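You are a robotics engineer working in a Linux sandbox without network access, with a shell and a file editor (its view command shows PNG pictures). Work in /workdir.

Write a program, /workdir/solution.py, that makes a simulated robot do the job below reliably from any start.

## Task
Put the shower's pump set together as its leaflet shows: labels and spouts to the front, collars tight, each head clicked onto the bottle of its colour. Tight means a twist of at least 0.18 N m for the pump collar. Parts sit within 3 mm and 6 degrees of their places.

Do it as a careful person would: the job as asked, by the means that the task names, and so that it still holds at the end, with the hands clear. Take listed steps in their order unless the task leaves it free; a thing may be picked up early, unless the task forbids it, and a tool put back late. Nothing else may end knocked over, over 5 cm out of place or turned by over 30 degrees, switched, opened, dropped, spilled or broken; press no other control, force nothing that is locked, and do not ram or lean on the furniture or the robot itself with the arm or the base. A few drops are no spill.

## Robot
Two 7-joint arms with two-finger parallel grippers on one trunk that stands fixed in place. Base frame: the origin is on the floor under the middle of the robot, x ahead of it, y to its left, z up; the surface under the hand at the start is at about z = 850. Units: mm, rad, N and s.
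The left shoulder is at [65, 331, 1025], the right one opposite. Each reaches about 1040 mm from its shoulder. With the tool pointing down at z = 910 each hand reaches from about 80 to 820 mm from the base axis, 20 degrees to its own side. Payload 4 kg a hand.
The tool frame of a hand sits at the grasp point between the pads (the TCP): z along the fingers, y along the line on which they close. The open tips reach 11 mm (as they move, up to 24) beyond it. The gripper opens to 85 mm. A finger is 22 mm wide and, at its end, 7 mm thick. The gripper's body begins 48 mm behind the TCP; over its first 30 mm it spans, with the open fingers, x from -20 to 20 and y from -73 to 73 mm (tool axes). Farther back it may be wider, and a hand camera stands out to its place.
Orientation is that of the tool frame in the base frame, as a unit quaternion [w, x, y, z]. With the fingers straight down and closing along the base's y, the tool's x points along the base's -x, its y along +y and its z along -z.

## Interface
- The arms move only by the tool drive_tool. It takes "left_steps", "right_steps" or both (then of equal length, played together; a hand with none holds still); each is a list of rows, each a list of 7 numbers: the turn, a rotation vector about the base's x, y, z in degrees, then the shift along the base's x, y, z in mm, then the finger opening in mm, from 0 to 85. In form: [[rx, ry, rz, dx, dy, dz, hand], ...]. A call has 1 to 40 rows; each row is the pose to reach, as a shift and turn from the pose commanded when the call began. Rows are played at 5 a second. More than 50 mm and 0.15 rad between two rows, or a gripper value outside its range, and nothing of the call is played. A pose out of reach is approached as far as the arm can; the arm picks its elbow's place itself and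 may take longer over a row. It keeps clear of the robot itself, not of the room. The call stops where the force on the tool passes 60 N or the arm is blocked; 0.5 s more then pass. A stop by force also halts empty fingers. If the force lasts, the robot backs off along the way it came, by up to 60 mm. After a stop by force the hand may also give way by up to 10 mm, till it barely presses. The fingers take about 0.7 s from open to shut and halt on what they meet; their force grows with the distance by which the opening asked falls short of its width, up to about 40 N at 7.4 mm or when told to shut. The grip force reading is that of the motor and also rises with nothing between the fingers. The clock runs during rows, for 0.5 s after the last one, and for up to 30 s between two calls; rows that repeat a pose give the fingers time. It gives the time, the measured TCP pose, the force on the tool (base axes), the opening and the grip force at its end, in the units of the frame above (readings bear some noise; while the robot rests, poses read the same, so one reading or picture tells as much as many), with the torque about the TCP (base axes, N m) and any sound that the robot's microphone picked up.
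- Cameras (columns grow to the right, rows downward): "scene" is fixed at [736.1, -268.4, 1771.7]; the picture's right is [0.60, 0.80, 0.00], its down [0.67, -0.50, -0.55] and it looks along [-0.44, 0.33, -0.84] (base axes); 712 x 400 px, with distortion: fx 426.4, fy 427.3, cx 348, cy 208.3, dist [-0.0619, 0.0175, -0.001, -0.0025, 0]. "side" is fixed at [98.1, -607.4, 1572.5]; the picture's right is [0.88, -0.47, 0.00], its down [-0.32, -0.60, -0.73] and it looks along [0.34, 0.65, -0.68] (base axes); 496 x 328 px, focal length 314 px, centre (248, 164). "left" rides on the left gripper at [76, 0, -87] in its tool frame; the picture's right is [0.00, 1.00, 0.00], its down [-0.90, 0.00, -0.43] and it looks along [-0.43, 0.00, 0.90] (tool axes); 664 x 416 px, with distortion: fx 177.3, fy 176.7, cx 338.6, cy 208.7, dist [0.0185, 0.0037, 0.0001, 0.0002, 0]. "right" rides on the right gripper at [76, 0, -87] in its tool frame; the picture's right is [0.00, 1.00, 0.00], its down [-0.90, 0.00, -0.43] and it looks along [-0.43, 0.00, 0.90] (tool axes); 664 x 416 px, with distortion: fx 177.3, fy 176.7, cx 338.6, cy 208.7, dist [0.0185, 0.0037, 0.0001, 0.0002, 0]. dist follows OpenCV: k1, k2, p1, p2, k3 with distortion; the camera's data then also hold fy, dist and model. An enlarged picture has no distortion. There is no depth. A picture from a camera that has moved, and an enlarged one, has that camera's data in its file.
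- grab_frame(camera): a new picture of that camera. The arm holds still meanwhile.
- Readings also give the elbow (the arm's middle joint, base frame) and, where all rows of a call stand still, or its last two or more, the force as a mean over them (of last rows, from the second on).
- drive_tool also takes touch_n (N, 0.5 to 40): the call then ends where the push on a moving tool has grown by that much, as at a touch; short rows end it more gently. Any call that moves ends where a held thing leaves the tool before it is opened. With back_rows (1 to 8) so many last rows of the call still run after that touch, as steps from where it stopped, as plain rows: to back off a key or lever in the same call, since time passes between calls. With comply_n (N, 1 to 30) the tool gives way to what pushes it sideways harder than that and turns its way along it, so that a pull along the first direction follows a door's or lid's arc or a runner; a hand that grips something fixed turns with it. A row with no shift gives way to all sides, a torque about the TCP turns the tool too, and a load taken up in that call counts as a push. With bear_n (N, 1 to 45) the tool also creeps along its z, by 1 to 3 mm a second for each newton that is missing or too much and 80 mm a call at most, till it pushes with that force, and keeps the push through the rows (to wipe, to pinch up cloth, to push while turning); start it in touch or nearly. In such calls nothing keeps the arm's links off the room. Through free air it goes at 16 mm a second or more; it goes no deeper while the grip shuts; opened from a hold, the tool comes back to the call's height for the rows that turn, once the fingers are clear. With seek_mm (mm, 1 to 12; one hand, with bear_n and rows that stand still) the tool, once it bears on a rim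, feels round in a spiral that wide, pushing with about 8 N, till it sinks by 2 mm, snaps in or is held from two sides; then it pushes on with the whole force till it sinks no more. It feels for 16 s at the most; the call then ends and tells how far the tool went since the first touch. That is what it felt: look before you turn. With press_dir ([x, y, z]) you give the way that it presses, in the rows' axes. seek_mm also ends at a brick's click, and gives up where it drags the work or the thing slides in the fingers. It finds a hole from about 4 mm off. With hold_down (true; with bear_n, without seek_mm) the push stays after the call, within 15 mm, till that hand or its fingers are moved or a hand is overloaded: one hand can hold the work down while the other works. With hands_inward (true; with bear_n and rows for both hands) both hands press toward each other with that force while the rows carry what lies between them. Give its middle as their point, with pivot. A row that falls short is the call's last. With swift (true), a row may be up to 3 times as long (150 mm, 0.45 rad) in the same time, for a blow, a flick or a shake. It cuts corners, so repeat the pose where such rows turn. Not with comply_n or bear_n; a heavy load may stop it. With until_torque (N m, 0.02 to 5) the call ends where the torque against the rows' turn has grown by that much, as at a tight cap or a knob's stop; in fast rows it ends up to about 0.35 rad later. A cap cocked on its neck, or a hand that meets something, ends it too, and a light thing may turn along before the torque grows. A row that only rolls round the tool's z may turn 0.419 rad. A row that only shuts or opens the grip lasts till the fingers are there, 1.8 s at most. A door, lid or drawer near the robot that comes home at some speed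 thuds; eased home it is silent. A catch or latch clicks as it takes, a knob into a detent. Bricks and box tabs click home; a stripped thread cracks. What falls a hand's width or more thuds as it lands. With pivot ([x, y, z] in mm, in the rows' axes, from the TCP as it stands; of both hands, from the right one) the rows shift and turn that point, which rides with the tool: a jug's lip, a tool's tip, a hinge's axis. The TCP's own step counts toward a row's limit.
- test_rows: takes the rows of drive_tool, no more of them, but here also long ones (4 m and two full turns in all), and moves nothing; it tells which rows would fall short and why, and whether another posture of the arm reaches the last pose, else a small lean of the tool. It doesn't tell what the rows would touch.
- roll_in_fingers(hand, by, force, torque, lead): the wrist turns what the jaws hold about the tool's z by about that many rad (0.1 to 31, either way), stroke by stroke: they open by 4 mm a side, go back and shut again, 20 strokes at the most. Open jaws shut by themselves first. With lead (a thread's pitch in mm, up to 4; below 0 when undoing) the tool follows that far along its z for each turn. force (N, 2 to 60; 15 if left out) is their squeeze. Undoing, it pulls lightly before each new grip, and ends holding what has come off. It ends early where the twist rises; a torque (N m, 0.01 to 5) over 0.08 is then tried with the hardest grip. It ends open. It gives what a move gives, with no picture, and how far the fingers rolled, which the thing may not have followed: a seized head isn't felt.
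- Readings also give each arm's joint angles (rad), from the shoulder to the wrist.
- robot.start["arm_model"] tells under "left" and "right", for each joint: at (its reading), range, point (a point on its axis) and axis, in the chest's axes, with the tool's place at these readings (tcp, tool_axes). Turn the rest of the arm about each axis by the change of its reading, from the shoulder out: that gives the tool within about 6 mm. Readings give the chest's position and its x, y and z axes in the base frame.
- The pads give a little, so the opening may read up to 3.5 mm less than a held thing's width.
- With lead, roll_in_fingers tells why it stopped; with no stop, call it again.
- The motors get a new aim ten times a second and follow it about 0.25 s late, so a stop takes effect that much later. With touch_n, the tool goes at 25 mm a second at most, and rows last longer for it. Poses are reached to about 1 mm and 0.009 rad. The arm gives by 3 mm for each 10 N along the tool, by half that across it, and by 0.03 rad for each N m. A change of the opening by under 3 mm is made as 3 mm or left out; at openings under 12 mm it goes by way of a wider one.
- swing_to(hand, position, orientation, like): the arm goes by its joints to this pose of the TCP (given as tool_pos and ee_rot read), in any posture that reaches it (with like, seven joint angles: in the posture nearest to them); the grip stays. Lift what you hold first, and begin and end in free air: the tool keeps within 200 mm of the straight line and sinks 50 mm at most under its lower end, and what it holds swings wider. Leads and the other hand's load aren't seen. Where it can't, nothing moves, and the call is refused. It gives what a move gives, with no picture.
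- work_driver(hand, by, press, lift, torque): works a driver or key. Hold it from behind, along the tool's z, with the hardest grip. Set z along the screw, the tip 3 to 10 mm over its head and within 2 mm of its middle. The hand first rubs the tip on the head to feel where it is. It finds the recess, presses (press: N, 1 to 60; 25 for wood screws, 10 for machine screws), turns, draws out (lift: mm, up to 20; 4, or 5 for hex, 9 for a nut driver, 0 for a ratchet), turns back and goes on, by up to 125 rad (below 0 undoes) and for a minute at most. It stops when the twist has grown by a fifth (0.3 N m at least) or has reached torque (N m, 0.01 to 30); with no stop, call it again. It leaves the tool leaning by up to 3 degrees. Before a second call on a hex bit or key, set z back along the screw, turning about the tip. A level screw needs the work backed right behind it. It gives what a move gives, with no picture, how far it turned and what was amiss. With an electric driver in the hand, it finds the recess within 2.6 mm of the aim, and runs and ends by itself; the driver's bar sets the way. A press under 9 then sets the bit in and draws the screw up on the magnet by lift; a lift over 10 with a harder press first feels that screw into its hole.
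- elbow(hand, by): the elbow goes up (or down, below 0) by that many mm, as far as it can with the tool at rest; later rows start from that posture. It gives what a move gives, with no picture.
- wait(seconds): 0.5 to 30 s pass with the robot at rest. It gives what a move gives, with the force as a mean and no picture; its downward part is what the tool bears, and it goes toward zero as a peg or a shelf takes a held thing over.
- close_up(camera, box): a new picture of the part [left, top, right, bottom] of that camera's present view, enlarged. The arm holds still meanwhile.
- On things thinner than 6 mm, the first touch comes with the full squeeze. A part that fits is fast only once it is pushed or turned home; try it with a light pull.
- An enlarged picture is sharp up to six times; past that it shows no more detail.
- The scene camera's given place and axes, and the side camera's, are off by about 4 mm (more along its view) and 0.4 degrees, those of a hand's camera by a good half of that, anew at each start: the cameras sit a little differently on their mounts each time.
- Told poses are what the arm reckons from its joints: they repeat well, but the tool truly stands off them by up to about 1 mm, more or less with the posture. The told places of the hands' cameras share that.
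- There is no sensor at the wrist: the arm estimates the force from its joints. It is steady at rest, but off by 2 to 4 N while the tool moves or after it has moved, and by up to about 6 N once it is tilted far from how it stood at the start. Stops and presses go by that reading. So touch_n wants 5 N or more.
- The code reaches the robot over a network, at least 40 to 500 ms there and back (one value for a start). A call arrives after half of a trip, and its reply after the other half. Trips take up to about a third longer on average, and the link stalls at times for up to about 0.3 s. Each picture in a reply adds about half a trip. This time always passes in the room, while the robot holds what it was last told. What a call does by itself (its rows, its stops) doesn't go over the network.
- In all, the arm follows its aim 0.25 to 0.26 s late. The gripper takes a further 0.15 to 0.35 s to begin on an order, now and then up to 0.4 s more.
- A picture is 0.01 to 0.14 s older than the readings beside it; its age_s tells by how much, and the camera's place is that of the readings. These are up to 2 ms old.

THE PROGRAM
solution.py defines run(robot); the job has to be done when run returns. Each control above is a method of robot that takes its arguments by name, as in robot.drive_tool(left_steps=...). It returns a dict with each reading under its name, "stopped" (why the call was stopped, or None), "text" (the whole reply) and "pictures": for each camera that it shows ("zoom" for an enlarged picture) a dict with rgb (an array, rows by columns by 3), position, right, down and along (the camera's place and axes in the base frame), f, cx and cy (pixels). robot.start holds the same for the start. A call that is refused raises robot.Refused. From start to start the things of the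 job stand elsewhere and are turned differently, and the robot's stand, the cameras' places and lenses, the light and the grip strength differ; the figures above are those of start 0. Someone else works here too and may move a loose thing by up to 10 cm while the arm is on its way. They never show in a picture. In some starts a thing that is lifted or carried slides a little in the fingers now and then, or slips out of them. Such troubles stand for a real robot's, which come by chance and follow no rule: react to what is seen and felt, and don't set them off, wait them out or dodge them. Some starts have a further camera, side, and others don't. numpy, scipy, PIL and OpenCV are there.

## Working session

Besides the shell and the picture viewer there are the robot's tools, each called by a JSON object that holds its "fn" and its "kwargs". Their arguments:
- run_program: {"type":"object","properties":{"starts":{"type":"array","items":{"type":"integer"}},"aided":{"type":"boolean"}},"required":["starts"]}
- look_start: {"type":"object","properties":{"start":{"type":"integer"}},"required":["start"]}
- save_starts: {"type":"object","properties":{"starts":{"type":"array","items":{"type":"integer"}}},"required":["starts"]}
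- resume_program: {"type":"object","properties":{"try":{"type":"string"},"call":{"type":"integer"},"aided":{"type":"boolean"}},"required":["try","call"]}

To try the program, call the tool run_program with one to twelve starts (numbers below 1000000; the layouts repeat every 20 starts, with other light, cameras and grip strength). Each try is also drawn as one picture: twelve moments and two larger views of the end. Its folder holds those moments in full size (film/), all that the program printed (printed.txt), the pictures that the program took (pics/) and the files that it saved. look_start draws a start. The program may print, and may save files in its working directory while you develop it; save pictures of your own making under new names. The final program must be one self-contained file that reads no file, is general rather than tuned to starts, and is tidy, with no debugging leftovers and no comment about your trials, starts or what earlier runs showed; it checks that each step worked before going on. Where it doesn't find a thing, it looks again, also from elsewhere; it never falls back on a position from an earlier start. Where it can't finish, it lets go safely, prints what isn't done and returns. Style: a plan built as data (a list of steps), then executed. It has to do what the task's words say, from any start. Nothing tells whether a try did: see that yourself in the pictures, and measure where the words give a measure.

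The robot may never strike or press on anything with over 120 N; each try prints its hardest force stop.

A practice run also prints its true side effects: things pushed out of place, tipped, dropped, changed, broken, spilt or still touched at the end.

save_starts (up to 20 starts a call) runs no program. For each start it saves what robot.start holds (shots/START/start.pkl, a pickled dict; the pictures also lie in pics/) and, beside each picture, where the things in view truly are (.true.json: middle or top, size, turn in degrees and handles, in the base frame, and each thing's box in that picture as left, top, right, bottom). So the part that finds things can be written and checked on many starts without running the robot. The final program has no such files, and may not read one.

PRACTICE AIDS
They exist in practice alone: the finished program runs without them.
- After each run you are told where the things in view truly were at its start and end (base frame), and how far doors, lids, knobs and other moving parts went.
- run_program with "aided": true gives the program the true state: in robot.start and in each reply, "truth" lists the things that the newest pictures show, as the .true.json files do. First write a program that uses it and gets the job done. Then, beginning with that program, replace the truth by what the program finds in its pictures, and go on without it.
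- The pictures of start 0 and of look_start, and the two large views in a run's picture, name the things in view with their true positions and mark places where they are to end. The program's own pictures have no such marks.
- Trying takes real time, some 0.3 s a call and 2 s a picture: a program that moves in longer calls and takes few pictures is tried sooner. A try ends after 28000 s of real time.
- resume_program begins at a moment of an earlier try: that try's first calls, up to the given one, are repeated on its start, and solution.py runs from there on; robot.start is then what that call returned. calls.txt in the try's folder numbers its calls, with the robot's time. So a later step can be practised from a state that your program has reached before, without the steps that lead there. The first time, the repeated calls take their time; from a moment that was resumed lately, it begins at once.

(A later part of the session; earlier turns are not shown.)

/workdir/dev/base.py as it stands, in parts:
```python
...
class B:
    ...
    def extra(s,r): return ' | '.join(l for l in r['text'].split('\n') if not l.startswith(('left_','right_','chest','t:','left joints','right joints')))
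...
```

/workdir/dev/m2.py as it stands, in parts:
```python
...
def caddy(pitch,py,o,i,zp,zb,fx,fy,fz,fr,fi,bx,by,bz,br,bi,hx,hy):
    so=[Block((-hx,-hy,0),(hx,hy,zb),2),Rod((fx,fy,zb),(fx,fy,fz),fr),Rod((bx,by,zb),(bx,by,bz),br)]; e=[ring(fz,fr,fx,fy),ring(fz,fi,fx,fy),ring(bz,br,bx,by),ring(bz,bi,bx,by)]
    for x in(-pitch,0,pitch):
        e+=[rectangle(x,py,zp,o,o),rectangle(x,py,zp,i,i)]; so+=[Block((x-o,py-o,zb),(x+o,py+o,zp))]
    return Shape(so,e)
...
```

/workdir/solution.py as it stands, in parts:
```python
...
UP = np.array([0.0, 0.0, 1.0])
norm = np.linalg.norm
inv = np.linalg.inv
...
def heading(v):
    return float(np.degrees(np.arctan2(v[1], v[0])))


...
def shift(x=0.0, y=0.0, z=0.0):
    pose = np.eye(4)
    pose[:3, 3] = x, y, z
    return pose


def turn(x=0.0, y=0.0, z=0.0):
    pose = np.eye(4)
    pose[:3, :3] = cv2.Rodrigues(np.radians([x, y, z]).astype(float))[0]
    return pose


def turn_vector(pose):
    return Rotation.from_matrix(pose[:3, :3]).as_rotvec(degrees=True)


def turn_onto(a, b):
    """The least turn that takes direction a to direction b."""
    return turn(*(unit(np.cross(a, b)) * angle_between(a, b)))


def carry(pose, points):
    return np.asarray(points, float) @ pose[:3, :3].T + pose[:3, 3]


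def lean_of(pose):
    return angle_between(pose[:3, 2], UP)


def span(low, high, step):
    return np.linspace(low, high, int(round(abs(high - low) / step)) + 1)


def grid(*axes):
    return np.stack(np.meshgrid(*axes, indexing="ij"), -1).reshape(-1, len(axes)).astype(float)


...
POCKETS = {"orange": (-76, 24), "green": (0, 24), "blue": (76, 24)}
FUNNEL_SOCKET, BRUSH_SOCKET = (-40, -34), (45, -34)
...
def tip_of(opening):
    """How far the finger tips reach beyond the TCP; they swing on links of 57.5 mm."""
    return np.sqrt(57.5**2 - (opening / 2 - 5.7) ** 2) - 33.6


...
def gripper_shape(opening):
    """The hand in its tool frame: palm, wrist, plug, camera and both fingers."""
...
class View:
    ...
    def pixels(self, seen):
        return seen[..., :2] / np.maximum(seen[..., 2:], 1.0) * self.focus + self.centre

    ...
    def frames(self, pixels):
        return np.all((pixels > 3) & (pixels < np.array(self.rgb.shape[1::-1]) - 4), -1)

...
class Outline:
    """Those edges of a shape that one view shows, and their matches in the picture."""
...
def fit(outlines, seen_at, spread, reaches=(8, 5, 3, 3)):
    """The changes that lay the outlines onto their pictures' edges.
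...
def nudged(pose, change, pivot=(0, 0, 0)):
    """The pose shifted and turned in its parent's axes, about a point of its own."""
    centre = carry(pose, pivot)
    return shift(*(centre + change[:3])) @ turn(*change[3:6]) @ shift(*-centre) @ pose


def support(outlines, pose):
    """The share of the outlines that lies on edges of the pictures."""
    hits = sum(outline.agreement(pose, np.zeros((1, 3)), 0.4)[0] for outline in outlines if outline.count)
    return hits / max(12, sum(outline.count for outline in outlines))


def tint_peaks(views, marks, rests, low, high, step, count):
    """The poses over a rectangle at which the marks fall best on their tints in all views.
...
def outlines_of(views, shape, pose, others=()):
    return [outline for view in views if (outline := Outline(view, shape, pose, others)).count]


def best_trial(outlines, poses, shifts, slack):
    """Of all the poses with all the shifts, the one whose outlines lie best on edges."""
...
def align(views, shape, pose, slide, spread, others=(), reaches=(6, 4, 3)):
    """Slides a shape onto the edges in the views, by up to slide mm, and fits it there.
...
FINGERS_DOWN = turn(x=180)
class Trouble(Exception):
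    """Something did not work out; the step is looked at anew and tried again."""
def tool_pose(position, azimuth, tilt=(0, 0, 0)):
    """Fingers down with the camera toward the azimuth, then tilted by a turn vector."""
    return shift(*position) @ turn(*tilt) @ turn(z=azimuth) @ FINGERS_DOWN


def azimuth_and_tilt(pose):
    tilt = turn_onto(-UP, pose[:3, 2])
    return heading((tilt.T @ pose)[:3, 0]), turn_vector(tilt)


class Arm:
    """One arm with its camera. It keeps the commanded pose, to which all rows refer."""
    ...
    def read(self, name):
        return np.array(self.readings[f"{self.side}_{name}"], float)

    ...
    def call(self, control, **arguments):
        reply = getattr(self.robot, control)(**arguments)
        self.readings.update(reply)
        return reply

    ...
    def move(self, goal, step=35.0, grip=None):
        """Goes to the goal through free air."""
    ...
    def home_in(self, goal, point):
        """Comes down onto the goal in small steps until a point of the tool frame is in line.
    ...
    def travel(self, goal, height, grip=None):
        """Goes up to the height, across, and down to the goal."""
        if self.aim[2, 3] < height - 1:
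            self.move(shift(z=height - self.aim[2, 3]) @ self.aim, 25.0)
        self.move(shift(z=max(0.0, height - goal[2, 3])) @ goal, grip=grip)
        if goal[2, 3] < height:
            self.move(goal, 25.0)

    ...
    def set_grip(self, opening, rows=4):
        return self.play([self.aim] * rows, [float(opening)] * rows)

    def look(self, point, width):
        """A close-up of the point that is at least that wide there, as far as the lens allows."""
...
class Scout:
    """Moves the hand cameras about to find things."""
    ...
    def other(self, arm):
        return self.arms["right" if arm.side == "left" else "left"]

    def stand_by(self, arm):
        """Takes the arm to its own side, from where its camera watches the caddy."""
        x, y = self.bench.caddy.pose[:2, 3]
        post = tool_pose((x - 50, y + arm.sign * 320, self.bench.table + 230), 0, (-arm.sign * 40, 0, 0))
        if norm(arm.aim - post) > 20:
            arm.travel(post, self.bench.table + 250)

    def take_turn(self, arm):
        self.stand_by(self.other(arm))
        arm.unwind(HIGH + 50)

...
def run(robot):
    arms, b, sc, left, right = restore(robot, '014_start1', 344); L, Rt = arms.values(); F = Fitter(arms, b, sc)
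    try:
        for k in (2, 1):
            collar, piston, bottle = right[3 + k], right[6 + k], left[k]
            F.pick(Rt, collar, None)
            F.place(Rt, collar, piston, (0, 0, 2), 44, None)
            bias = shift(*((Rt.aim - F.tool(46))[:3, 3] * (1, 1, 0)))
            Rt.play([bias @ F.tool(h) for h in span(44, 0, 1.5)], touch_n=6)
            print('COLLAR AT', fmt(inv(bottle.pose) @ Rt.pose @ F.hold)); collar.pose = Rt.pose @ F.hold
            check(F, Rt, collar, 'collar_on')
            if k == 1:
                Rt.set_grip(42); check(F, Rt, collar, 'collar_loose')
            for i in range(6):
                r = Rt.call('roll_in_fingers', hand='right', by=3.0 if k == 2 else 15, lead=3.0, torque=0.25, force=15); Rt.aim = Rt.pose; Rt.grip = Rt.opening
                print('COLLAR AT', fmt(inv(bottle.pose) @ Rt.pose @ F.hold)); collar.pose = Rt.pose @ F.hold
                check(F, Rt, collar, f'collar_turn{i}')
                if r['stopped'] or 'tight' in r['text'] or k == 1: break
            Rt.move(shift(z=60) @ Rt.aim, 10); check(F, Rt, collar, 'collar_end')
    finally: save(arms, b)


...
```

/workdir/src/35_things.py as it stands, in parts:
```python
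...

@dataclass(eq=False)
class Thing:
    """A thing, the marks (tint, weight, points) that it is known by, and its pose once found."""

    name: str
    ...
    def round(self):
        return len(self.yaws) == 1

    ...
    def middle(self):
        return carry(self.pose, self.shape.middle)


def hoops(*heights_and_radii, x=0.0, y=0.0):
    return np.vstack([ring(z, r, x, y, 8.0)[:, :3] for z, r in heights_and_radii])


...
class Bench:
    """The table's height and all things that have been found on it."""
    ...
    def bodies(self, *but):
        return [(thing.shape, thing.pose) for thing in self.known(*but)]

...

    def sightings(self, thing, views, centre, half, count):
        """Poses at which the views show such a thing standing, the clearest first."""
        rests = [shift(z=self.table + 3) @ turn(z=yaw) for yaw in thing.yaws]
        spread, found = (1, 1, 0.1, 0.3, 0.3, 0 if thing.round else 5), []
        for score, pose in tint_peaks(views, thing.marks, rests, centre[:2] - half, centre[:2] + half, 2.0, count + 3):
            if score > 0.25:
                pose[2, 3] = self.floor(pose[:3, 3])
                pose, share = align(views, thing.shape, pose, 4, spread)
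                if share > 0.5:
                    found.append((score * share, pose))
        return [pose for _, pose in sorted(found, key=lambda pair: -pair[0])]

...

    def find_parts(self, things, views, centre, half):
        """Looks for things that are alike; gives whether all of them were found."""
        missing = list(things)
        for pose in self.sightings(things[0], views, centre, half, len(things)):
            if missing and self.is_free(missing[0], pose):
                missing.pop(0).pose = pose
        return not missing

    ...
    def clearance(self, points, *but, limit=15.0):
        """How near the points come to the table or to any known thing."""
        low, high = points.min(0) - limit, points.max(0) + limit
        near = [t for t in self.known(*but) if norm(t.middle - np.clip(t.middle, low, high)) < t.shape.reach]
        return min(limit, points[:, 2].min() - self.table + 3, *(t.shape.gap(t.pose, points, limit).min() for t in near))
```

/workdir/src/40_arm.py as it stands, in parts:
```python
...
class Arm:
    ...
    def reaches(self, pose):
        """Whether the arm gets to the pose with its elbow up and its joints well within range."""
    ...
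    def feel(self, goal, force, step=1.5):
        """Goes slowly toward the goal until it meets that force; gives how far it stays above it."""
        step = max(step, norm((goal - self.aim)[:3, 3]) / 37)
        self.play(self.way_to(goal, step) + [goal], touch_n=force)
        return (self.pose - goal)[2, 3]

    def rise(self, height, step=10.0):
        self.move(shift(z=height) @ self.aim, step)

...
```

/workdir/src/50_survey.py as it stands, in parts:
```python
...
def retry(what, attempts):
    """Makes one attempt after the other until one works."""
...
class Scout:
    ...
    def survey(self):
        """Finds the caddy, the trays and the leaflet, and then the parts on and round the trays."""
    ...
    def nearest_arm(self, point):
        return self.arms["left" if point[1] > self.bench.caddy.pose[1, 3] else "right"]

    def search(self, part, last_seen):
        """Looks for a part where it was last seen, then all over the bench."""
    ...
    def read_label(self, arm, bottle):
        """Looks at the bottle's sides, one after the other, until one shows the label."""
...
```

```bash
cd /workdir && python - <<'EOF'
p='/workdir/src/35_things.py'; s=open(p).read()
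s=s.replace('''    def sightings(self, thing, views, centre, half, count):''','''    def sightings(self, thing, views, centre, count):''')
s=s.replace('''        for score, pose in tint_peaks(views, thing.marks, rests, centre[:2] - half, centre[:2] + half, 2.0, count + 3):''','''        low, high = centre[:2] - SEARCH_RANGE, centre[:2] + SEARCH_RANGE
        for score, pose in tint_peaks(views, thing.marks, rests, low, high, 2.0, count):''')
s=s.replace('''    def find_parts(self, things, views, centre, half):''','''    def find_parts(self, things, views, centre):''')
s=s.replace('''        missing = list(things)
        for pose in self.sightings(things[0], views, centre, half, len(things)):''','''        missing, alike = list(things), sum(part.name == things[0].name for part in self.parts)
        for pose in self.sightings(things[0], views, centre, alike + 3):''')
s=s.replace('''

@dataclass(eq=False)
class Thing:''','''
SEARCH_RANGE = (200, 280)


@dataclass(eq=False)
class Thing:''')
s=s.replace('''        return carry(self.pose, self.shape.middle)
''','''        return carry(self.pose, self.shape.middle)

    @property
    def height(self):
        return 2 * self.shape.middle[2]
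''')
open(p,'w').write(s)
EOF
cat > src/60_fitter.py <<'EOF'


# ---------------------------------------------------------------------------
# Taking the parts and fitting them.
# ---------------------------------------------------------------------------

CARRYING_HEIGHT = 190.0
FINGER_ROOM = 10.0
THREAD_LEAD, THREAD_LENGTH = 3.0, 8.1
CLICK_DEPTH = 1.2


@dataclass(frozen=True)
class Grip:
    """A part's width and height where it is held, and how far the tips pass that place."""

    width: float
    height: float
    depth: float
    squeeze: float
    spins: tuple = tuple(range(0, 360, 15))

    def tool(self, spin, pitch):
        """The tool's pose in the part's frame."""
        pinch = shift(z=self.height) @ turn(z=spin) @ FINGERS_DOWN @ turn(y=pitch)
        return pinch @ shift(z=self.depth - tip_of(self.width))


GRIPS = {
    "bottle": Grip(24.8, 108, 6, 4),
    "barrel": Grip(24.5, 109.3, 9, 4),
    "spring": Grip(11.8, 17, 6, 3),
    "piston": Grip(8.2, 36, 8, 4),
    "collar": Grip(31.8, 9, 6, 5),
    "head": Grip(22, 10, 7, 6, (-105, -90, -75, 75, 90, 105)),
    "funnel": Grip(42, 51, 7, 3),
    "brush": Grip(20.9, 95, 10, 4),
}


@dataclass
class Load:
    """A part in a hand: its pose in the tool frame, and the pose that it was taken from."""

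    arm: Arm
    part: Thing
    hold: np.ndarray
    origin: np.ndarray

    @property
    def pose(self):
        return self.arm.pose @ self.hold

    @property
    def grip(self):
        return GRIPS[self.part.kind]

    def is_held(self):
        return abs(self.arm.opening - self.grip.width) < 2.0


class Fitter:
    """Carries out the steps of the plan, and checks each of them."""

    def __init__(self, scout):
        self.scout, self.bench = scout, scout.bench
        self.chosen, self.last_seen, self.seated = {}, {}, []
        self.load = None

    # Where the parts belong

    def part_of(self, joint):
        if joint not in self.chosen:
            free = [part for part in self.bench.parts if part.name == joint.part and part not in self.chosen.values()]
            self.chosen[joint] = min(free, key=lambda part: part.pose is None)
        return self.chosen[joint]

    def base_of(self, joint):
        return self.chosen[joint.base] if joint.base else self.bench.caddy

    def goal(self, joint, height=0.0):
        """The part's pose at a height over its seat: upright, facing front, in line with the mouth."""
        mouth = carry(self.base_of(joint).pose, np.array(joint.seat) + UP * joint.mouth)
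        return shift(*(mouth + UP * (height - joint.mouth))) @ turn(z=heading(self.bench.caddy.pose[:, 0]))

    def forget(self, part, pose):
        self.last_seen[part], part.pose = pose[:3, 3], None

    # Choosing the hand's poses

    def merit(self, arm, tool, opening, part):
        """How well a pose suits the hand: in reach, with room on the way down, upright and facing ahead."""
        if not arm.reaches(tool):
            return -np.inf
        points = carry(tool, gripper_shape(opening).skin)
        points = np.vstack([points, *(points[k::5] + UP * 15 * k for k in range(1, 5))])
        azimuth, tilt = azimuth_and_tilt(tool)
        return self.bench.clearance(points, part, limit=8) - norm(tilt) / 20 - abs(azimuth) / 100

    def best_spin(self, arm, part, goal, hold):
        """The merit of the best turn of a round part about its axis at the goal, and that turn."""
        ahead = -azimuth_and_tilt(goal @ inv(hold))[0]
        spins = ahead + np.arange(0, 360, 20) if part.round else [0]
        opening = GRIPS[part.kind].width + FINGER_ROOM
        return max((self.merit(arm, goal @ turn(z=spin) @ inv(hold), opening, part), spin) for spin in spins)

    def best_grasp(self, arm, part, goal):
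        """The tool's pose in the part's frame that suits best both where it is and where it goes."""
        grip, best, most = GRIPS[part.kind], None, -np.inf
        for pitch in (0, 15, -15, 30, -30):
            placing = None
            for spin in grip.spins:
                grasp = grip.tool(spin, pitch)
                if placing is None or not part.round:
                    placing, _ = self.best_spin(arm, part, goal, inv(grasp))
                merit = placing + self.merit(arm, part.pose @ grasp, grip.width + FINGER_ROOM, part)
                if merit > most:
                    best, most = grasp, merit
            print("grasp", part.name, pitch, most, placing)  # DEV
            if pitch == 0 and most > 6 and part.kind not in ("funnel", "brush"):
                break
        if best is None:
            raise Trouble(f"the {part.name} is out of reach")
        return best

    # Taking and letting go

    def take(self, joint):
        part, bench = self.part_of(joint), self.bench
        if part.pose is None:
            self.scout.search(part, self.last_seen.get(part))
        arm, grip = self.scout.nearest_arm(part.middle), GRIPS[part.kind]
        self.scout.take_turn(arm)
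        try:
            if part.kind == "bottle":
                self.scout.read_label(arm, part)
            grasp = self.best_grasp(arm, part, self.goal(joint, joint.release))
            arm.travel(shift(z=40) @ part.pose @ grasp, bench.table + 230, grip.width + FINGER_ROOM)
            view = arm.look(part.middle, 2 * part.shape.reach + 50)
            spread = (1, 1, 0.1, 0.2, 0.2, 0 if part.round else 2)
            pose, share = align([view], part.shape, part.pose, 3, spread, bench.bodies(part))
            print("PICK", part.name, fmt(pose), "moved", (pose - part.pose)[:3, 3], round(share, 2))  # DEV
            dbg(f"pick {part.name}", [(view, part.shape, pose)])  # DEV
            if share < 0.5:
                raise Trouble(f"the {part.name} is no longer where it was")
            part.pose = pose
            if arm.feel(pose @ grasp, 8, 5) > 2 and arm.feel(pose @ grasp, 8) > 2:
                raise Trouble(f"the fingers met something on their way to the {part.name}")
            arm.set_grip(grip.width - grip.squeeze)
            load = Load(arm, part, inv(arm.pose) @ pose, pose)
            if not load.is_held():
                arm.set_grip(grip.width + FINGER_ROOM)
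                raise Trouble(f"the fingers did not get hold of the {part.name}")
        finally:
            self.forget(part, part.pose)
        load.hold[1, 3] -= carry(load.hold, UP * grip.height)[1]
        self.load = load
        arm.rise(45)

    def let_go(self):
        load, self.load = self.load, None
        self.forget(load.part, load.pose)
        load.arm.set_grip(load.grip.width + FINGER_ROOM)
        load.arm.rise(45, 8)

    def withdraw(self):
        """Lifts both hands clear, and notes whether the load is gone."""
        if self.load:
            self.load.arm.set_grip(self.load.arm.grip)
            if not self.load.is_held():
                self.forget(self.load.part, self.load.pose)
                self.load = None
        for arm in self.scout.arms.values():
            if arm.aim[2, 3] < self.bench.table + 220:
                arm.rise(self.bench.table + 230 - arm.aim[2, 3])

    def put_back(self):
        """Sets a part that is still in the hand down where it was taken from."""
        if self.load:
            arm, tool = self.load.arm, self.load.origin @ inv(self.load.hold)
            arm.travel(shift(z=45) @ tool, self.bench.table + CARRYING_HEIGHT + norm(self.load.hold[:3, 3]))
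            arm.feel(tool, 6)
            self.let_go()

    # Looking at the work

    def both_views(self, arm, point, width):
        return [arm.look(point, width), self.scout.other(arm).look(point, width)]

    def measure(self, joint):
        """Fits the held part and its base to the pictures of both hands."""
        load, base, bench = self.load, self.base_of(joint), self.bench
        part, pinch = load.part, UP * load.grip.height
        top, low = carry(load.pose, UP * part.height), self.goal(joint)[:3, 3]
        low[2] = base.pose[2, 3] + base.height - 10
        own, watch = self.both_views(load.arm, (top + low) / 2, top[2] - low[2] + 2 * part.shape.half[1] + 40)
        tool, hand = own.tool, [(own.hand, own.tool)]

        def outlines(thing, pose, others):
            return [Outline(own, thing.shape, pose, others), Outline(watch, thing.shape, pose, others + hand)]

        held, place = tool @ load.hold, base.pose
        of_part = outlines(part, held, bench.bodies())
        of_base = outlines(base, place, [*bench.bodies(base), (part.shape, held)])
        swings = [tool @ nudged(load.hold, (0, 0, 0, 0, pitch, 0), pinch) for pitch in sorted(span(-15, 15, 1), key=abs)]
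        slides = grid(span(-7, 7, 0.7), [0], span(-7, 7, 0.7)) @ tool[:3, :3].T
        held = best_trial(of_part, swings, slides, 0.6)
        place = best_trial(of_base, [place], grid(span(-4, 4, 0.5), span(-4, 4, 0.5), [0]), 0.6)

        def poses(change):
            return tool @ nudged(inv(tool) @ held, change[:6], pinch), nudged(place, change[6:12], UP * base.height)

        def seen_at(change):
            eyes = inv(own.pose), inv(watch.pose) @ shift(*change[12:])
            return [eye @ pose for pose in poses(change) for eye in eyes]

        spread = (2, 0.5, 2, 0.5, 3, 0 if part.round else 2, 1.5, 1.5, 0.5, 0.3, 0.3, 0 if base.round else 1, 1, 1, 1)
        change = fit(of_part + of_base, seen_at, spread)
        shares = [support([each], each.view.pose @ seen) for each, seen in zip(of_part + of_base, seen_at(change))]
        held, place = poses(change)
        d = inv(tool) @ held  # DEV
        print("MEAS", part.name, "hold", carry(d, pinch) - carry(load.hold, pinch), turn_vector(d @ inv(load.hold)), "base", (place - base.pose)[:3, 3], "off", change[12:], np.array(shares), [o.count for o in of_part + of_base])  # DEV
        dbg2(f"meas {part.name}", zip(of_part + of_base, seen_at(change)))  # DEV
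        if max(shares[:2]) < 0.4:
            raise Trouble(f"the {part.name} does not show in the hand")
        load.hold = inv(tool) @ held
        if max(shares[2:]) < 0.5:
            raise Trouble(f"the {base.name} does not show where it was")
        base.pose = place

    def inspect(self, arm, part, pose):
        """Finds the part near that pose in the pictures of both hands; gives how it lies off the pose."""
        views = self.both_views(arm, carry(pose, UP * (part.height - 15)), max(100, 5 * part.shape.half[0]))
        others = [*self.bench.bodies(part), (views[0].hand, views[0].tool)]
        outlines = outlines_of(views, part.shape, pose, others)
        found = best_trial(outlines, [pose], grid(span(-2, 2, 0.5), span(-2, 2, 0.5), span(-10, 10, 0.5)), 0.6)
        found, share = align(views, part.shape, found, 1, (1, 1, 1, 1, 1, 0 if part.round else 6), others)
        off = inv(pose) @ found
        print("INSP", part.name, fmt(off), "top", carry(off, UP * part.height)[:2], round(share, 2), [o.count for o in outlines])  # DEV
        dbg(f"insp {part.name}", [(view, part.shape, found, others) for view in views])  # DEV
        if share < 0.45:
            raise Trouble(f"the {part.name} does not show in its place")
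        part.pose = found
        return off

    # The steps

    def lower(self, joint):
        """Brings the held part over its seat and lowers it; where it lands on a rim, measures anew."""
        load = self.load
        arm = load.arm
        _, spin = self.best_spin(arm, load.part, self.goal(joint, joint.release), load.hold)

        def tool(height):
            return self.goal(joint, height) @ turn(z=spin) @ inv(load.hold)

        over = self.bench.table + CARRYING_HEIGHT - self.goal(joint)[2, 3]
        arm.travel(tool(over), tool(over)[2, 3])
        self.measure(joint)
        arm.move(tool(over))
        for attempt in range(3):
            arm.move(tool(joint.mouth + 5), 15)
            self.measure(joint)
            bias = arm.home_in(tool(joint.mouth + 2), load.hold[:3, 3])
            for _ in range(2):
                short = arm.feel(bias @ tool(joint.release), 6)
                print("DOWN", load.part.name, (load.pose - self.goal(joint, joint.release))[:3, 3])  # DEV
                if short < 1.5:
                    break
            if not load.is_held():
                raise Trouble(f"the {load.part.name} slipped out of the fingers")
            if short < 0.5 * (joint.mouth - joint.release):
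                return
        raise Trouble(f"the {load.part.name} did not go in")

    def insert(self, joint):
        part = self.part_of(joint)
        if not self.load:
            self.take(joint)
        arm = self.load.arm
        self.lower(joint)
        self.let_go()
        if part.kind == "spring":
            self.inspect(arm, self.base_of(joint), self.base_of(joint).pose)
            part.pose = self.goal(joint)
            return
        off = self.inspect(arm, part, self.goal(joint))
        if abs(off[2, 3]) > 2.5 or lean_of(off) > 5 or (not part.round and abs(heading(off[:, 0])) > 3.5):
            raise Trouble(f"the {part.name} does not sit right")

    def hand_over(self, part, height, opening):
        """Brings the hand that is nearer upright over the part, its tips at that height of it."""
        arm = min(self.scout.arms.values(), key=lambda arm: norm(arm.aim[:3, 3] - part.middle))
        tool = tool_pose(carry(part.pose, UP * part.height) + UP * (height - part.height + tip_of(opening)), 0)
        arm.travel(tool, tool[2, 3] + 30, opening)
        return arm

    def tighten(self, joint):
        """Screws the collar down until it turns no further under a twist well over the one asked for."""
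        collar = self.part_of(joint)
        self.hand_over(collar, 0.5, 48)
        arm = min(self.scout.arms.values(), key=lambda arm: norm(arm.aim[:3, 3] - collar.middle))
        tight = False
        for by in (18.0, 1.5, 1.5):
            reply = arm.call("roll_in_fingers", hand=arm.side, by=by, lead=THREAD_LEAD, torque=0.3)
            tight = "torque asked" in str(reply["stopped"]) and reply["fingers rolled"] < 0.2
            if tight or not reply["stopped"]:
                break
        arm.aim, arm.grip = arm.pose, arm.opening
        arm.rise(50)
        off = self.inspect(arm, collar, self.goal(joint, -THREAD_LENGTH))
        if not tight or off[2, 3] > 1.5:
            raise Trouble("the collar is not tight yet")

    def click(self, joint):
        """Presses the head with the shut finger tips until it is heard to snap on."""
        head = self.part_of(joint)
        arm = self.hand_over(head, head.height + 4, 0)
        arm.heard = ""
        arm.feel(shift(z=-40) @ arm.aim, 40)
        arm.rise(40)
        arm.set_grip(42)
        self.inspect(arm, head, self.goal(joint, -CLICK_DEPTH))
        if "snap" not in arm.heard:
            raise Trouble(f"the {head.name} was not heard to click")
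EOF
cat > src/70_plan.py <<'EOF'


# ---------------------------------------------------------------------------
# The plan.
# ---------------------------------------------------------------------------


@dataclass(frozen=True, eq=False)
class Joint:
    """Where a part sits on the part of another joint, or in the caddy.

    The seat is the place of its foot; it meets its base at the height mouth over the
    seat, and is let go at the height release.
    """

    part: str
    base: "Joint"
    seat: tuple
    mouth: float
    release: float

    def __str__(self):
        base = self.base
        while base and base.base:
            base = base.base
        return f"the {self.part} of the {base.part}" if base else f"the {self.part}"


@dataclass(frozen=True)
class Step:
    action: str
    joint: Joint

    def __str__(self):
        return f"{self.action} {self.joint}"


def make_plan():
    """The leaflet's steps, in its order."""
    bottles = [Joint(f"{colour} bottle", None, (*pocket, 18), 24, 0.5) for colour, pocket in POCKETS.items()]
    barrels = [Joint("barrel", bottle, (0, 0, 5.7), 46, 9.5) for bottle in bottles]
    springs = [Joint("spring", barrel, (0, 0, 72), 38.3, 29) for barrel in barrels]
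    pistons = [Joint("piston", barrel, (0, 0, 94), 16.3, 0.5) for barrel in barrels]
    collars = [Joint("collar", barrel, (0, 0, 104.6), 33.5, 0.3) for barrel in barrels]
    heads = [Joint(f"{colour} head", collar, (0, 0, 34.1), 7.7, 0) for colour, collar in zip(POCKETS, collars)]
    brush = Joint("brush", None, (*BRUSH_SOCKET, 18), 26, 1.5)
    funnel = Joint("funnel", None, (*FUNNEL_SOCKET, 18), 22, 1.5)
    return [
        *(Step("insert", joint) for joint in bottles + barrels + springs + pistons),
        *(Step(action, joint) for joint in collars for action in ("insert", "tighten")),
        *(Step(action, joint) for joint in heads for action in ("insert", "click")),
        *(Step("insert", joint) for joint in (brush, funnel)),
    ]


def carry_out(fitter, step):
    print("STEP", step, now())  # DEV
    try:
        getattr(fitter, step.action)(step.joint)
    except Trouble:
        fitter.withdraw()
        raise


def run(robot):
    readings = dict(robot.start)
    scout = Scout({side: Arm(robot, side, readings) for side in ("left", "right")}, Bench())
    fitter, plan = Fitter(scout), make_plan()
    try:
        scout, fitter, plan = restore(robot, scout, fitter, plan) or (scout.survey(), (scout, fitter, plan))[1]  # DEV: scout.survey()
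        while plan:
            checkpoint(robot, scout, fitter, plan)  # DEV
            retry(f"to {plan[0]}", [functools.partial(carry_out, fitter, plan[0])] * 5)
            plan.pop(0)
    except Trouble as trouble:
        print(f"{trouble}. Not done: {'; '.join(map(str, plan))}.")
    try:
        fitter.put_back()
        for arm in scout.arms.values():
            scout.stand_by(arm)
    except Trouble as trouble:
        print(f"The hands could not be taken clear: {trouble}")
EOF
cat > dev/rec.py <<'EOF'


# ---- development wrapper: records every call ----
import pickle as _pickle, sys as _sys, traceback as _tb, time as _time, json as _json, builtins as _b
np.set_printoptions(precision=2, suppress=True, linewidth=200)
_T0 = _time.time(); _R = [None]; _OUT = [None]
def now(): return f'[real {_time.time() - _T0:.0f} cpu {_time.process_time():.0f}]'
def print(*a, **k):
    _b.print(*a, **k, file=_OUT[0])
    if a and isinstance(a[0], str) and len(a) == 1 and _OUT[0] and 'end' not in k: _b.print(f'#{len(_R[0].log) - 1}', a[0][:170])
def fmt(p): return f"{p[:3,3]} lean {turn_vector(turn_onto(UP,p[:3,2]))[:2]} yaw {heading(p[:,0]):.1f}"
def dbg2(name, items):
    ims = {}
    for k, (o, seen) in enumerate(items):
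        v = o.view; first = id(v) not in ims; im = ims.setdefault(id(v), v.rgb.copy())
        uv = v.pixels(carry(seen, o.points)); uv = np.rint(uv[v.frames(uv)]).astype(int); im[uv[:, 1], uv[:, 0]] = (0, 255, 255) if first else (255, 0, 255)
    cv2.imwrite(f'd{len(_R[0].log) - 1:04d}_{name.replace(" ", "_")}.jpg', np.hstack(list(ims.values()))[..., ::-1], [cv2.IMWRITE_JPEG_QUALITY, 93, cv2.IMWRITE_JPEG_SAMPLING_FACTOR, 0x111111])
def dbg(name, items): dbg2(name, [(Outline(*it), inv(it[0].pose) @ it[2]) for it in items])
class _P(_pickle.Pickler):
    def persistent_id(s, o):
        if isinstance(o, _Rec): return 'robot'
        if isinstance(o, dict) and 'left_tool_pos' in o: return 'readings'
        if isinstance(o, (Shape, type)) or callable(o) and hasattr(o, '__globals__'):
            for k, v in globals().items():
                if v is o: return k
class _U(_pickle.Unpickler):
    def persistent_load(s, k): return s.extra[k] if k in s.extra else globals()[k]
def checkpoint(robot, *state):
    with open(f'cp{len(robot.log) - 1:04d}.pkl', 'wb') as f: _P(f).dump(state)
def restore(robot, *state):
    if not robot.src: return None
    u = _U(open(f'/workdir/runs/{robot.src}/cp{robot.n:04d}.pkl', 'rb')); R = dict(robot.start); R.update(robot.wait(seconds=0.5)); u.extra = {'robot': robot, 'readings': R}
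    return u.load()
class _Rec:
    def __init__(s, robot):
        s._r = robot; s.start = robot.start; s.Refused = robot.Refused; s.src = None
        if robot.start['t'] > 0.5:
            s.src, s.n = _json.load(open('/workdir/dev/resume.json')); s.start = s._fill(_pickle.load(open(f'/workdir/runs/{s.src}/log.pkl', 'rb'))[0][2])
        s.log = [('start', {}, s._strip(s.start))]
    def _fill(s, r):
        q = dict(r); q['pictures'] = {a: dict(b, rgb=cv2.imdecode(b['png'], 1)) for a, b in r.get('pictures', {}).items()}; return q
    def _strip(s, r):
        q = dict(r); q['pictures'] = {a: {'png': cv2.imencode('.png', np.asarray(b['rgb'], np.uint8))[1], **{x: y for x, y in b.items() if x != 'rgb'}} for a, b in r.get('pictures', {}).items()}; return q
    def __getattr__(s, n):
        def f(**k):
            try: r = getattr(s._r, n)(**k)
            except s.Refused as e:
                s.log.append((n, k, {'refused': str(e)})); print('   #', len(s.log) - 1, n, 'REFUSED', e); raise
            s.log.append((n, k, s._strip(r)))
            if n in ('close_up', 'grab_frame'): print('   #', len(s.log) - 1, 'pic', k['camera'])
            elif n == 'test_rows': print('   #', len(s.log) - 1, n, r['text'][:300])
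            else:
                h = k.get('hand') or ('left' if 'left_steps' in k else 'right')
                x = ' | '.join(l for l in r['text'].split('\n') if not l.startswith(('left_', 'right_', 'chest', 't:', 'left joints', 'right joints')))
                print('   #', len(s.log) - 1, n[:5], h[0], {a: b for a, b in k.items() if 'steps' not in a and a not in ('hand', 'like', 'position', 'orientation')} or '', 't', r.get('t'), r[h + '_tool_pos'], 'F', r[h + '_wrist_force'], 'Tz', r[h + '_ft_torque'][2], 'op', r[h + '_opening'], r[h + '_finger_force'], 'j7', r[h + '_joint angles'][6], x.replace('the force on the tool changed by as much as was asked; the commanded pose now lies on the row\'s line, as far along as the tool got', 'touch'))
            return r
        return f
_run = run
def run(robot):
    _R[0] = r = _Rec(robot); _OUT[0] = open('out.txt', 'w', buffering=1)
    try: _run(r)
    except Exception: _tb.print_exc(file=_OUT[0]); _b.print(_tb.format_exc()[-600:])
    finally: print('END', now()); _pickle.dump(r.log, open('log.pkl', 'wb')); _OUT[0].close()
EOF
cat > build.sh <<'EOF'
#!/bin/bash
cd /workdir; cat src/*.py $1 dev/rec.py > solution.py && python -c "import solution"
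EOF
chmod +x build.sh; ./build.sh; df -h /workdir | tail -1; du -sh runs
```

```text
/dev/vda        252G  2.1G   80G   3% /
643M	runs
```

{"fn": "run_program", "kwargs": {"starts": [2], "aided": true}}

```text
start 2: the program ran to its end; ended at 221 s after 129 calls; force stops 0; side effects: none; picture: runs/018_start2/film.png
truly, at the start (base frame, mm): shower caddy base middle [352.0, -48.0, 872.0], turned -18.0 degrees; pump barrel middle [351.0, 198.0, 910.0], turned -89.0 degrees; pump spring middle [313.0, -287.0, 866.0], turned 2.0 degrees; pump piston middle [216.0, -206.0, 872.0], turned -102.0 degrees; empty shampoo bottle middle [430.0, 290.0, 912.0], turned -89.0 degrees; pump barrel middle [349.0, 261.0, 910.0], turned -89.0 degrees; pump spring middle [264.0, -377.0, 866.0], turned 172.0 degrees; pump piston middle [318.0, -405.0, 877.0], turned 153.0 degrees; empty conditioner bottle middle [428.0, 376.0, 912.0], turned -89.0 degrees; pump barrel middle [349.0, 323.0, 910.0], turned -89.0 degrees; pump spring middle [264.0, -287.0, 866.0], turned 83.0 degrees; pump piston middle [406.0, -425.0, 877.0], turned 78.0 degrees; empty body wash bottle middle [432.0, 205.0, 912.0], turned -89.0 degrees; refill funnel middle [210.0, 298.0, 878.0], turned -69.0 degrees; bottle brush middle [270.0, 307.0, 908.0], turned -89.0 degrees; pump collar middle [364.0, -220.0, 865.0], turned -90.0 degrees
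truly, at the end (base frame, mm): shower caddy base middle [352.0, -48.0, 872.0], turned -18.0 degrees; pump barrel middle [351.0, 198.0, 910.0], turned -89.0 degrees; pump spring middle [313.0, -287.0, 866.0], turned 2.0 degrees; pump piston middle [216.0, -206.0, 872.0], turned -102.0 degrees; empty shampoo bottle middle [287.0, -1.0, 925.0], turned -19.0 degrees; pump barrel middle [349.0, 261.0, 910.0], turned -89.0 degrees; pump spring middle [264.0, -377.0, 866.0], turned 172.0 degrees; pump piston middle [318.0, -405.0, 877.0], turned 153.0 degrees; empty conditioner bottle middle [428.0, 377.0, 912.0], turned -89.0 degrees; pump barrel middle [349.0, 323.0, 910.0], turned -89.0 degrees; pump spring middle [264.0, -287.0, 866.0], turned 83.0 degrees; pump piston middle [406.0, -425.0, 877.0], turned 78.0 degrees; empty body wash bottle middle [432.0, 205.0, 912.0], turned -89.0 degrees; refill funnel middle [210.0, 298.0, 878.0], turned -69.0 degrees; bottle brush middle [270.0, 307.0, 908.0], turned -89.0 degrees; pump collar middle [364.0, -220.0, 865.0], turned -90.0 degrees
#109 to insert the green bottle: the left arm fell short of its goal
#112 to insert the green bottle: the left arm fell short of its goal
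#115 to insert the green bottle: the left arm fell short of its goal
#118 to insert the green bottle: the left arm fell short of its goal
#121 to insert the green bottle: the left arm fell short of its goal
#121 gave up to insert the green bottle. Not done: insert the green bottle; insert the blue bottle; insert the barrel of the orange bottle; insert the barrel of the green bott
```

```bash
cd /workdir; grep -v " pic " runs/018_start2/out.txt | cut -c1-260 | awk '/STEP/{f=1} f' | head -75
```

```text
STEP insert the orange bottle [real 117 cpu 20]
   # 59 drive l  t 108.0 [245.6, 285.7, 1081.4] F [-0.5, 0.8, 0.7] Tz 0.04 op 85.0 0.1 j7 -0.068 
label orange bottle [0.   0.   0.   0.94]
grasp orange bottle 0 15.286003060195007 7.6689666636060005
   # 61 drive l  t 111.6 [430.2, 290.7, 1081.0] F [-1.2, -0.2, -0.4] Tz 0.11 op 35.1 0.0 j7 0.92 
   # 62 drive l  t 113.2 [430.2, 290.7, 1021.1] F [-1.2, -0.2, 0.1] Tz 0.18 op 35.1 0.1 j7 0.915 
PICK orange bottle [430.12 290.22 855.49] lean [-0.06  0.01] yaw -88.6 moved [ 0.34 -0.41  0.01] 0.72
   # 64 drive l {'touch_n': 8} t 116.5 [430.2, 290.4, 981.0] F [-0.4, -1.1, -0.1] Tz 0.26 op 35.1 0.1 j7 0.913 
   # 65 drive l  t 118.3 [430.2, 290.4, 981.3] F [-0.4, -1.1, -0.1] Tz 0.26 op 24.2 17.0 j7 0.911 
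   # 66 drive l  t 120.2 [430.2, 290.3, 1026.2] F [-0.1, 0.7, -0.9] Tz 0.06 op 24.2 16.5 j7 0.915 
   # 67 drive l  t 122.4 [430.0, 291.0, 1166.7] F [-0.8, 0.2, -0.5] Tz 0.0 op 24.2 17.2 j7 0.92 
   # 68 drive l  t 125.4 [286.6, -3.0, 1165.9] F [-1.0, 1.2, 0.7] Tz 0.12 op 24.2 17.0 j7 -1.08 
MEAS orange bottle hold [-0.12  0.01  2.21] [ 0.05 -0.06  0.61] base [-0.91  1.04  0.08] off [-0.55 -0.19 -0.08] [0.79 0.75 0.95 0.93] [253, 151, 745, 515]
   # 71 drive l  t 128.2 [286.8, -1.1, 1168.9] F [-1.2, 0.9, -0.3] Tz 0.05 op 24.2 17.0 j7 -1.093 
   # 72 drive l  t 131.2 [286.3, -0.8, 1025.4] F [-0.6, -0.8, 0.0] Tz 0.28 op 24.2 16.5 j7 -1.065 
MEAS orange bottle hold [-0.42  0.02 -1.14] [-0.03  0.45  0.14] base [0.33 0.44 0.13] off [-0.87 -0.24 -0.64] [0.75 0.65 0.92 0.86] [263, 185, 392, 345]
   # 75 drive l  t 133.6 [286.8, -0.4, 1022.3] F [-0.3, -0.6, -0.2] Tz 0.25 op 24.2 17.7 j7 -1.061 
   # 76 drive l  t 134.6 [287.4, -0.0, 1021.2] F [-0.8, -0.6, -0.2] Tz 0.17 op 24.2 17.0 j7 -1.059 
   # 77 drive l  t 135.5 [286.9, -0.6, 1023.6] F [-0.4, -0.3, -0.6] Tz 0.13 op 24.2 16.7 j7 -1.063 
   # 78 drive l  t 136.5 [286.9, -0.7, 1021.9] F [-0.4, -0.3, -0.6] Tz 0.25 op 24.2 16.6 j7 -1.061 
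   # 79 drive l  t 137.4 [286.9, -0.8, 1022.7] F [0.0, -0.3, -0.7] Tz 0.15 op 24.2 17.0 j7 -1.063 
   # 80 drive l  t 138.4 [286.7, 0.2, 1022.0] F [-0.1, -0.7, 0.1] Tz 0.1 op 24.2 16.5 j7 -1.061 
homed 5 [0.21 0.23 0.  ] [-0.65  0.73  0.  ]
   # 81 drive l {'touch_n': 6} t 140.4 [287.2, -0.6, 1017.6] F [-0.3, -0.6, 0.3] Tz 0.16 op 24.2 16.8 j7 -1.059 stopped in row 6 (left hand): touch
DOWN orange bottle [ 0.43 -0.35 21.57]
   # 82 drive l {'touch_n': 6} t 142.0 [286.7, -0.5, 1017.5] F [0.7, -1.1, 1.4] Tz 0.13 op 24.2 16.2 j7 -1.061 stopped in row 4 (left hand): touch
DOWN orange bottle [ 0.21 -0.47 21.47]
   # 83 drive l  t 143.2 [287.2, 0.7, 1024.2] F [-0.8, -0.3, -0.2] Tz 0.09 op 24.2 15.7 j7 -1.049 
MEAS orange bottle hold [ 1.03 -0.18 -1.42] [ 0.69 -1.91  2.  ] base [ 0.11  0.04 -0.14] off [-0.91 -0.67 -0.11] [0.75 0.72 0.9  0.88] [258, 168, 388, 351]
   # 86 drive l  t 145.6 [285.7, -0.2, 1021.6] F [-0.2, -0.7, -0.1] Tz 0.13 op 24.2 16.0 j7 -1.121 
   # 87 drive l  t 146.6 [286.4, -0.7, 1019.2] F [-0.6, -0.5, -0.2] Tz 0.25 op 24.2 16.1 j7 -1.117 
   # 88 drive l  t 147.6 [286.0, -0.6, 1021.7] F [-0.7, 0.0, -0.6] Tz 0.11 op 24.2 16.4 j7 -1.119 
   # 89 drive l  t 148.5 [286.3, -0.9, 1019.6] F [-0.9, -0.5, -0.5] Tz 0.17 op 24.2 16.2 j7 -1.119 
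   # 90 drive l  t 149.5 [287.1, -1.8, 1021.4] F [-0.7, 0.0, -0.8] Tz 0.16 op 24.2 16.5 j7 -1.117 
   # 91 drive l  t 150.4 [286.3, -0.7, 1019.6] F [-0.4, 0.1, -0.4] Tz 0.17 op 24.2 15.9 j7 -1.119 
homed 5 [-0.32  0.22 -0.  ] [ 0.94 -0.31  0.  ]
   # 92 drive l {'touch_n': 6} t 155.5 [286.7, -0.7, 994.4] F [-0.6, -0.7, -0.8] Tz 0.22 op 24.2 17.8 j7 -1.108 
DOWN orange bottle [0.08 0.22 0.02]
   # 93 drive l  t 157.2 [286.7, -0.7, 994.4] F [-0.6, -0.6, -0.4] Tz 0.23 op 35.1 0.1 j7 -1.108 
   # 94 drive l  t 159.4 [286.8, -0.6, 1039.5] F [-0.7, -0.2, -1.1] Tz -0.04 op 35.1 0.1 j7 -1.127 
INSP orange bottle [-0.59 -0.78 -1.03] lean [-0.35  0.11] yaw -2.7 top [-0.37 -0.1 ] 0.68 [294, 250]
STEP insert the green bottle [real 187 cpu 24]
   # 97 drive l  t 162.3 [287.0, -0.4, 1070.5] F [-0.9, -0.4, -0.8] Tz -0.04 op 35.1 0.0 j7 -1.136 
   # 98 drive l  t 165.5 [243.9, 374.2, 1081.2] F [-0.6, -1.5, 0.0] Tz 0.23 op 85.0 0.2 j7 -0.976 
label green bottle [0.   0.   0.   0.87]
grasp green bottle 0 15.277999400502056 7.669111624208652
   # 100 drive l  t 169.1 [428.2, 376.6, 1080.2] F [-1.0, -0.5, -0.4] Tz 0.07 op 34.7 0.1 j7 0.264 
   # 101 drive l  t 170.6 [428.2, 377.2, 1021.4] F [-1.3, -0.3, -0.5] Tz 0.23 op 34.7 0.1 j7 0.215 
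PICK green bottle [428.19 375.99 855.48] lean [0.1  0.13] yaw -88.4 moved [ 0.21 -1.   -0.01] 0.69
   # 103 drive l {'touch_n': 8} t 174.0 [428.5, 375.7, 981.4] F [-1.0, -0.3, -0.1] Tz 0.15 op 34.7 0.1 j7 0.147 
   # 104 drive l  t 175.8 [428.5, 375.8, 981.4] F [-0.9, -0.2, 0.0] Tz 0.15 op 24.2 17.4 j7 0.147 
   # 105 drive l  t 177.7 [428.3, 375.6, 1026.3] F [-0.1, 0.1, -2.5] Tz 0.0 op 24.2 17.3 j7 0.199 
   # 106 drive l  t 179.9 [428.1, 376.0, 1166.5] F [0.2, 0.5, -2.3] Tz -0.04 op 24.2 17.3 j7 0.485 
   # 107 drive l  t 183.0 [372.5, 49.7, 1167.2] F [-0.7, 0.2, 0.4] Tz 0.05 op 24.2 17.5 j7 -1.244 left hand out of reach, approached as far as the arm can: row 10 (row 10: joint 1 at its end (1 is at the shoulder); short by 8.0 mm and 0.017 rad)
   # 108 drive l  t 184.0 [371.9, 47.8, 1166.7] F [-0.8, 0.9, 0.1] Tz 0.2 op 24.2 17.2 j7 -1.19 left hand out of reach, approached as far as the arm can: row 1 (row 1: joint 1 at its end (1 is at the shoulder); short by 23.0 mm and 0.07 rad)
   # 109 drive l  t 185.3 [372.0, 47.9, 1166.6] F [-0.7, 0.8, 0.2] Tz 0.2 op 24.2 16.9 j7 -1.19 
to insert the green bottle: the left arm fell short of its goal
STEP insert the green bottle [real 214 cpu 24]
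   # 110 drive l  t 186.3 [372.2, 46.6, 1167.3] F [-0.6, 0.8, -0.2] Tz 0.18 op 24.2 17.1 j7 -1.211 left hand out of reach, approached as far as the arm can: row 1 (row 1: joint 1 at its end (1 is at the shoulder); short by 23.0 mm and 0.07 rad)
   # 111 drive l  t 187.3 [372.7, 45.7, 1168.2] F [-0.9, 0.5, -0.5] Tz -0.03 op 24.2 17.5 j7 -1.218 left hand out of reach, approached as far as the arm can: row 1 (row 1: joint 1 at its end (1 is at the shoulder); short by 23.0 mm and 0.07 rad)
   # 112 drive l  t 188.6 [372.7, 45.8, 1168.0] F [-0.9, 0.6, -0.6] Tz -0.04 op 24.2 17.2 j7 -1.218 
to insert the green bottle: the left arm fell short of its goal
STEP insert the green bottle [real 218 cpu 24]
   # 113 drive l  t 189.6 [373.1, 44.5, 1168.1] F [-0.9, 0.7, -0.9] Tz 0.02 op 24.2 16.4 j7 -1.227 left hand out of reach, approached as far as the arm can: row 1 (row 1: joint 1 at its end (1 is at the shoulder); short by 23.0 mm and 0.052 rad)
   # 114 drive l  t 190.5 [373.5, 43.2, 1168.4] F [-0.1, 0.4, -0.9] Tz 0.07 op 24.2 17.4 j7 -1.246 left hand out of reach, approached as far as the arm can: row 1 (row 1: joint 1 at its end (1 is at the shoulder); short by 22.0 mm and 0.052 rad)
   # 115 drive l  t 191.9 [373.5, 43.2, 1168.6] F [-0.2, 0.4, -0.9] Tz 0.08 op 24.2 16.8 j7 -1.246 
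to insert the green bottle: the left arm fell short of its goal
STEP insert the green bottle [real 222 cpu 24]
   # 116 drive l  t 192.8 [374.5, 42.7, 1169.3] F [-0.1, 0.4, -1.2] Tz -0.07 op 24.2 17.3 j7 -1.243 left hand out of reach, approached as far as the arm can: row 1 (row 1: joint 1 at its end (1 is at the shoulder); short by 34.0 mm and 0.087 rad)
   # 117 drive l  t 193.8 [374.5, 41.5, 1169.6] F [-0.1, 0.7, -1.3] Tz -0.02 op 24.2 17.6 j7 -1.251 left hand out of reach, approached as far as the arm can: row 1 (row 1: joint 1 at its end (1 is at the shoulder); short by 34.0 mm and 0.087 rad)
   # 118 drive l  t 195.2 [374.5, 41.2, 1170.4] F [0.0, 0.3, -1.3] Tz -0.02 op 24.2 17.5 j7 -1.251 
to insert the green bottle: the left arm fell short of its goal
STEP insert the green bottle [real 227 cpu 24]
   # 119 drive l  t 196.1 [375.3, 40.7, 1170.2] F [-0.4, 0.0, -1.3] Tz 0.01 op 24.2 16.9 j7 -1.258 left hand out of reach, approached as far as the arm can: row 1 (row 1: joint 1 at its end (1 is at the shoulder); short by 33.0 mm and 0.087 rad)
   # 120 drive l  t 197.1 [375.5, 39.1, 1171.1] F [0.0, -0.3, -1.6] Tz 0.05 op 24.2 17.9 j7 -1.26 left hand out of reach, approached as far as the arm can: row 1 (row 1: joint 1 at its end (1 is at the shoulder); short by 33.0 mm and 0.087 rad)
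```

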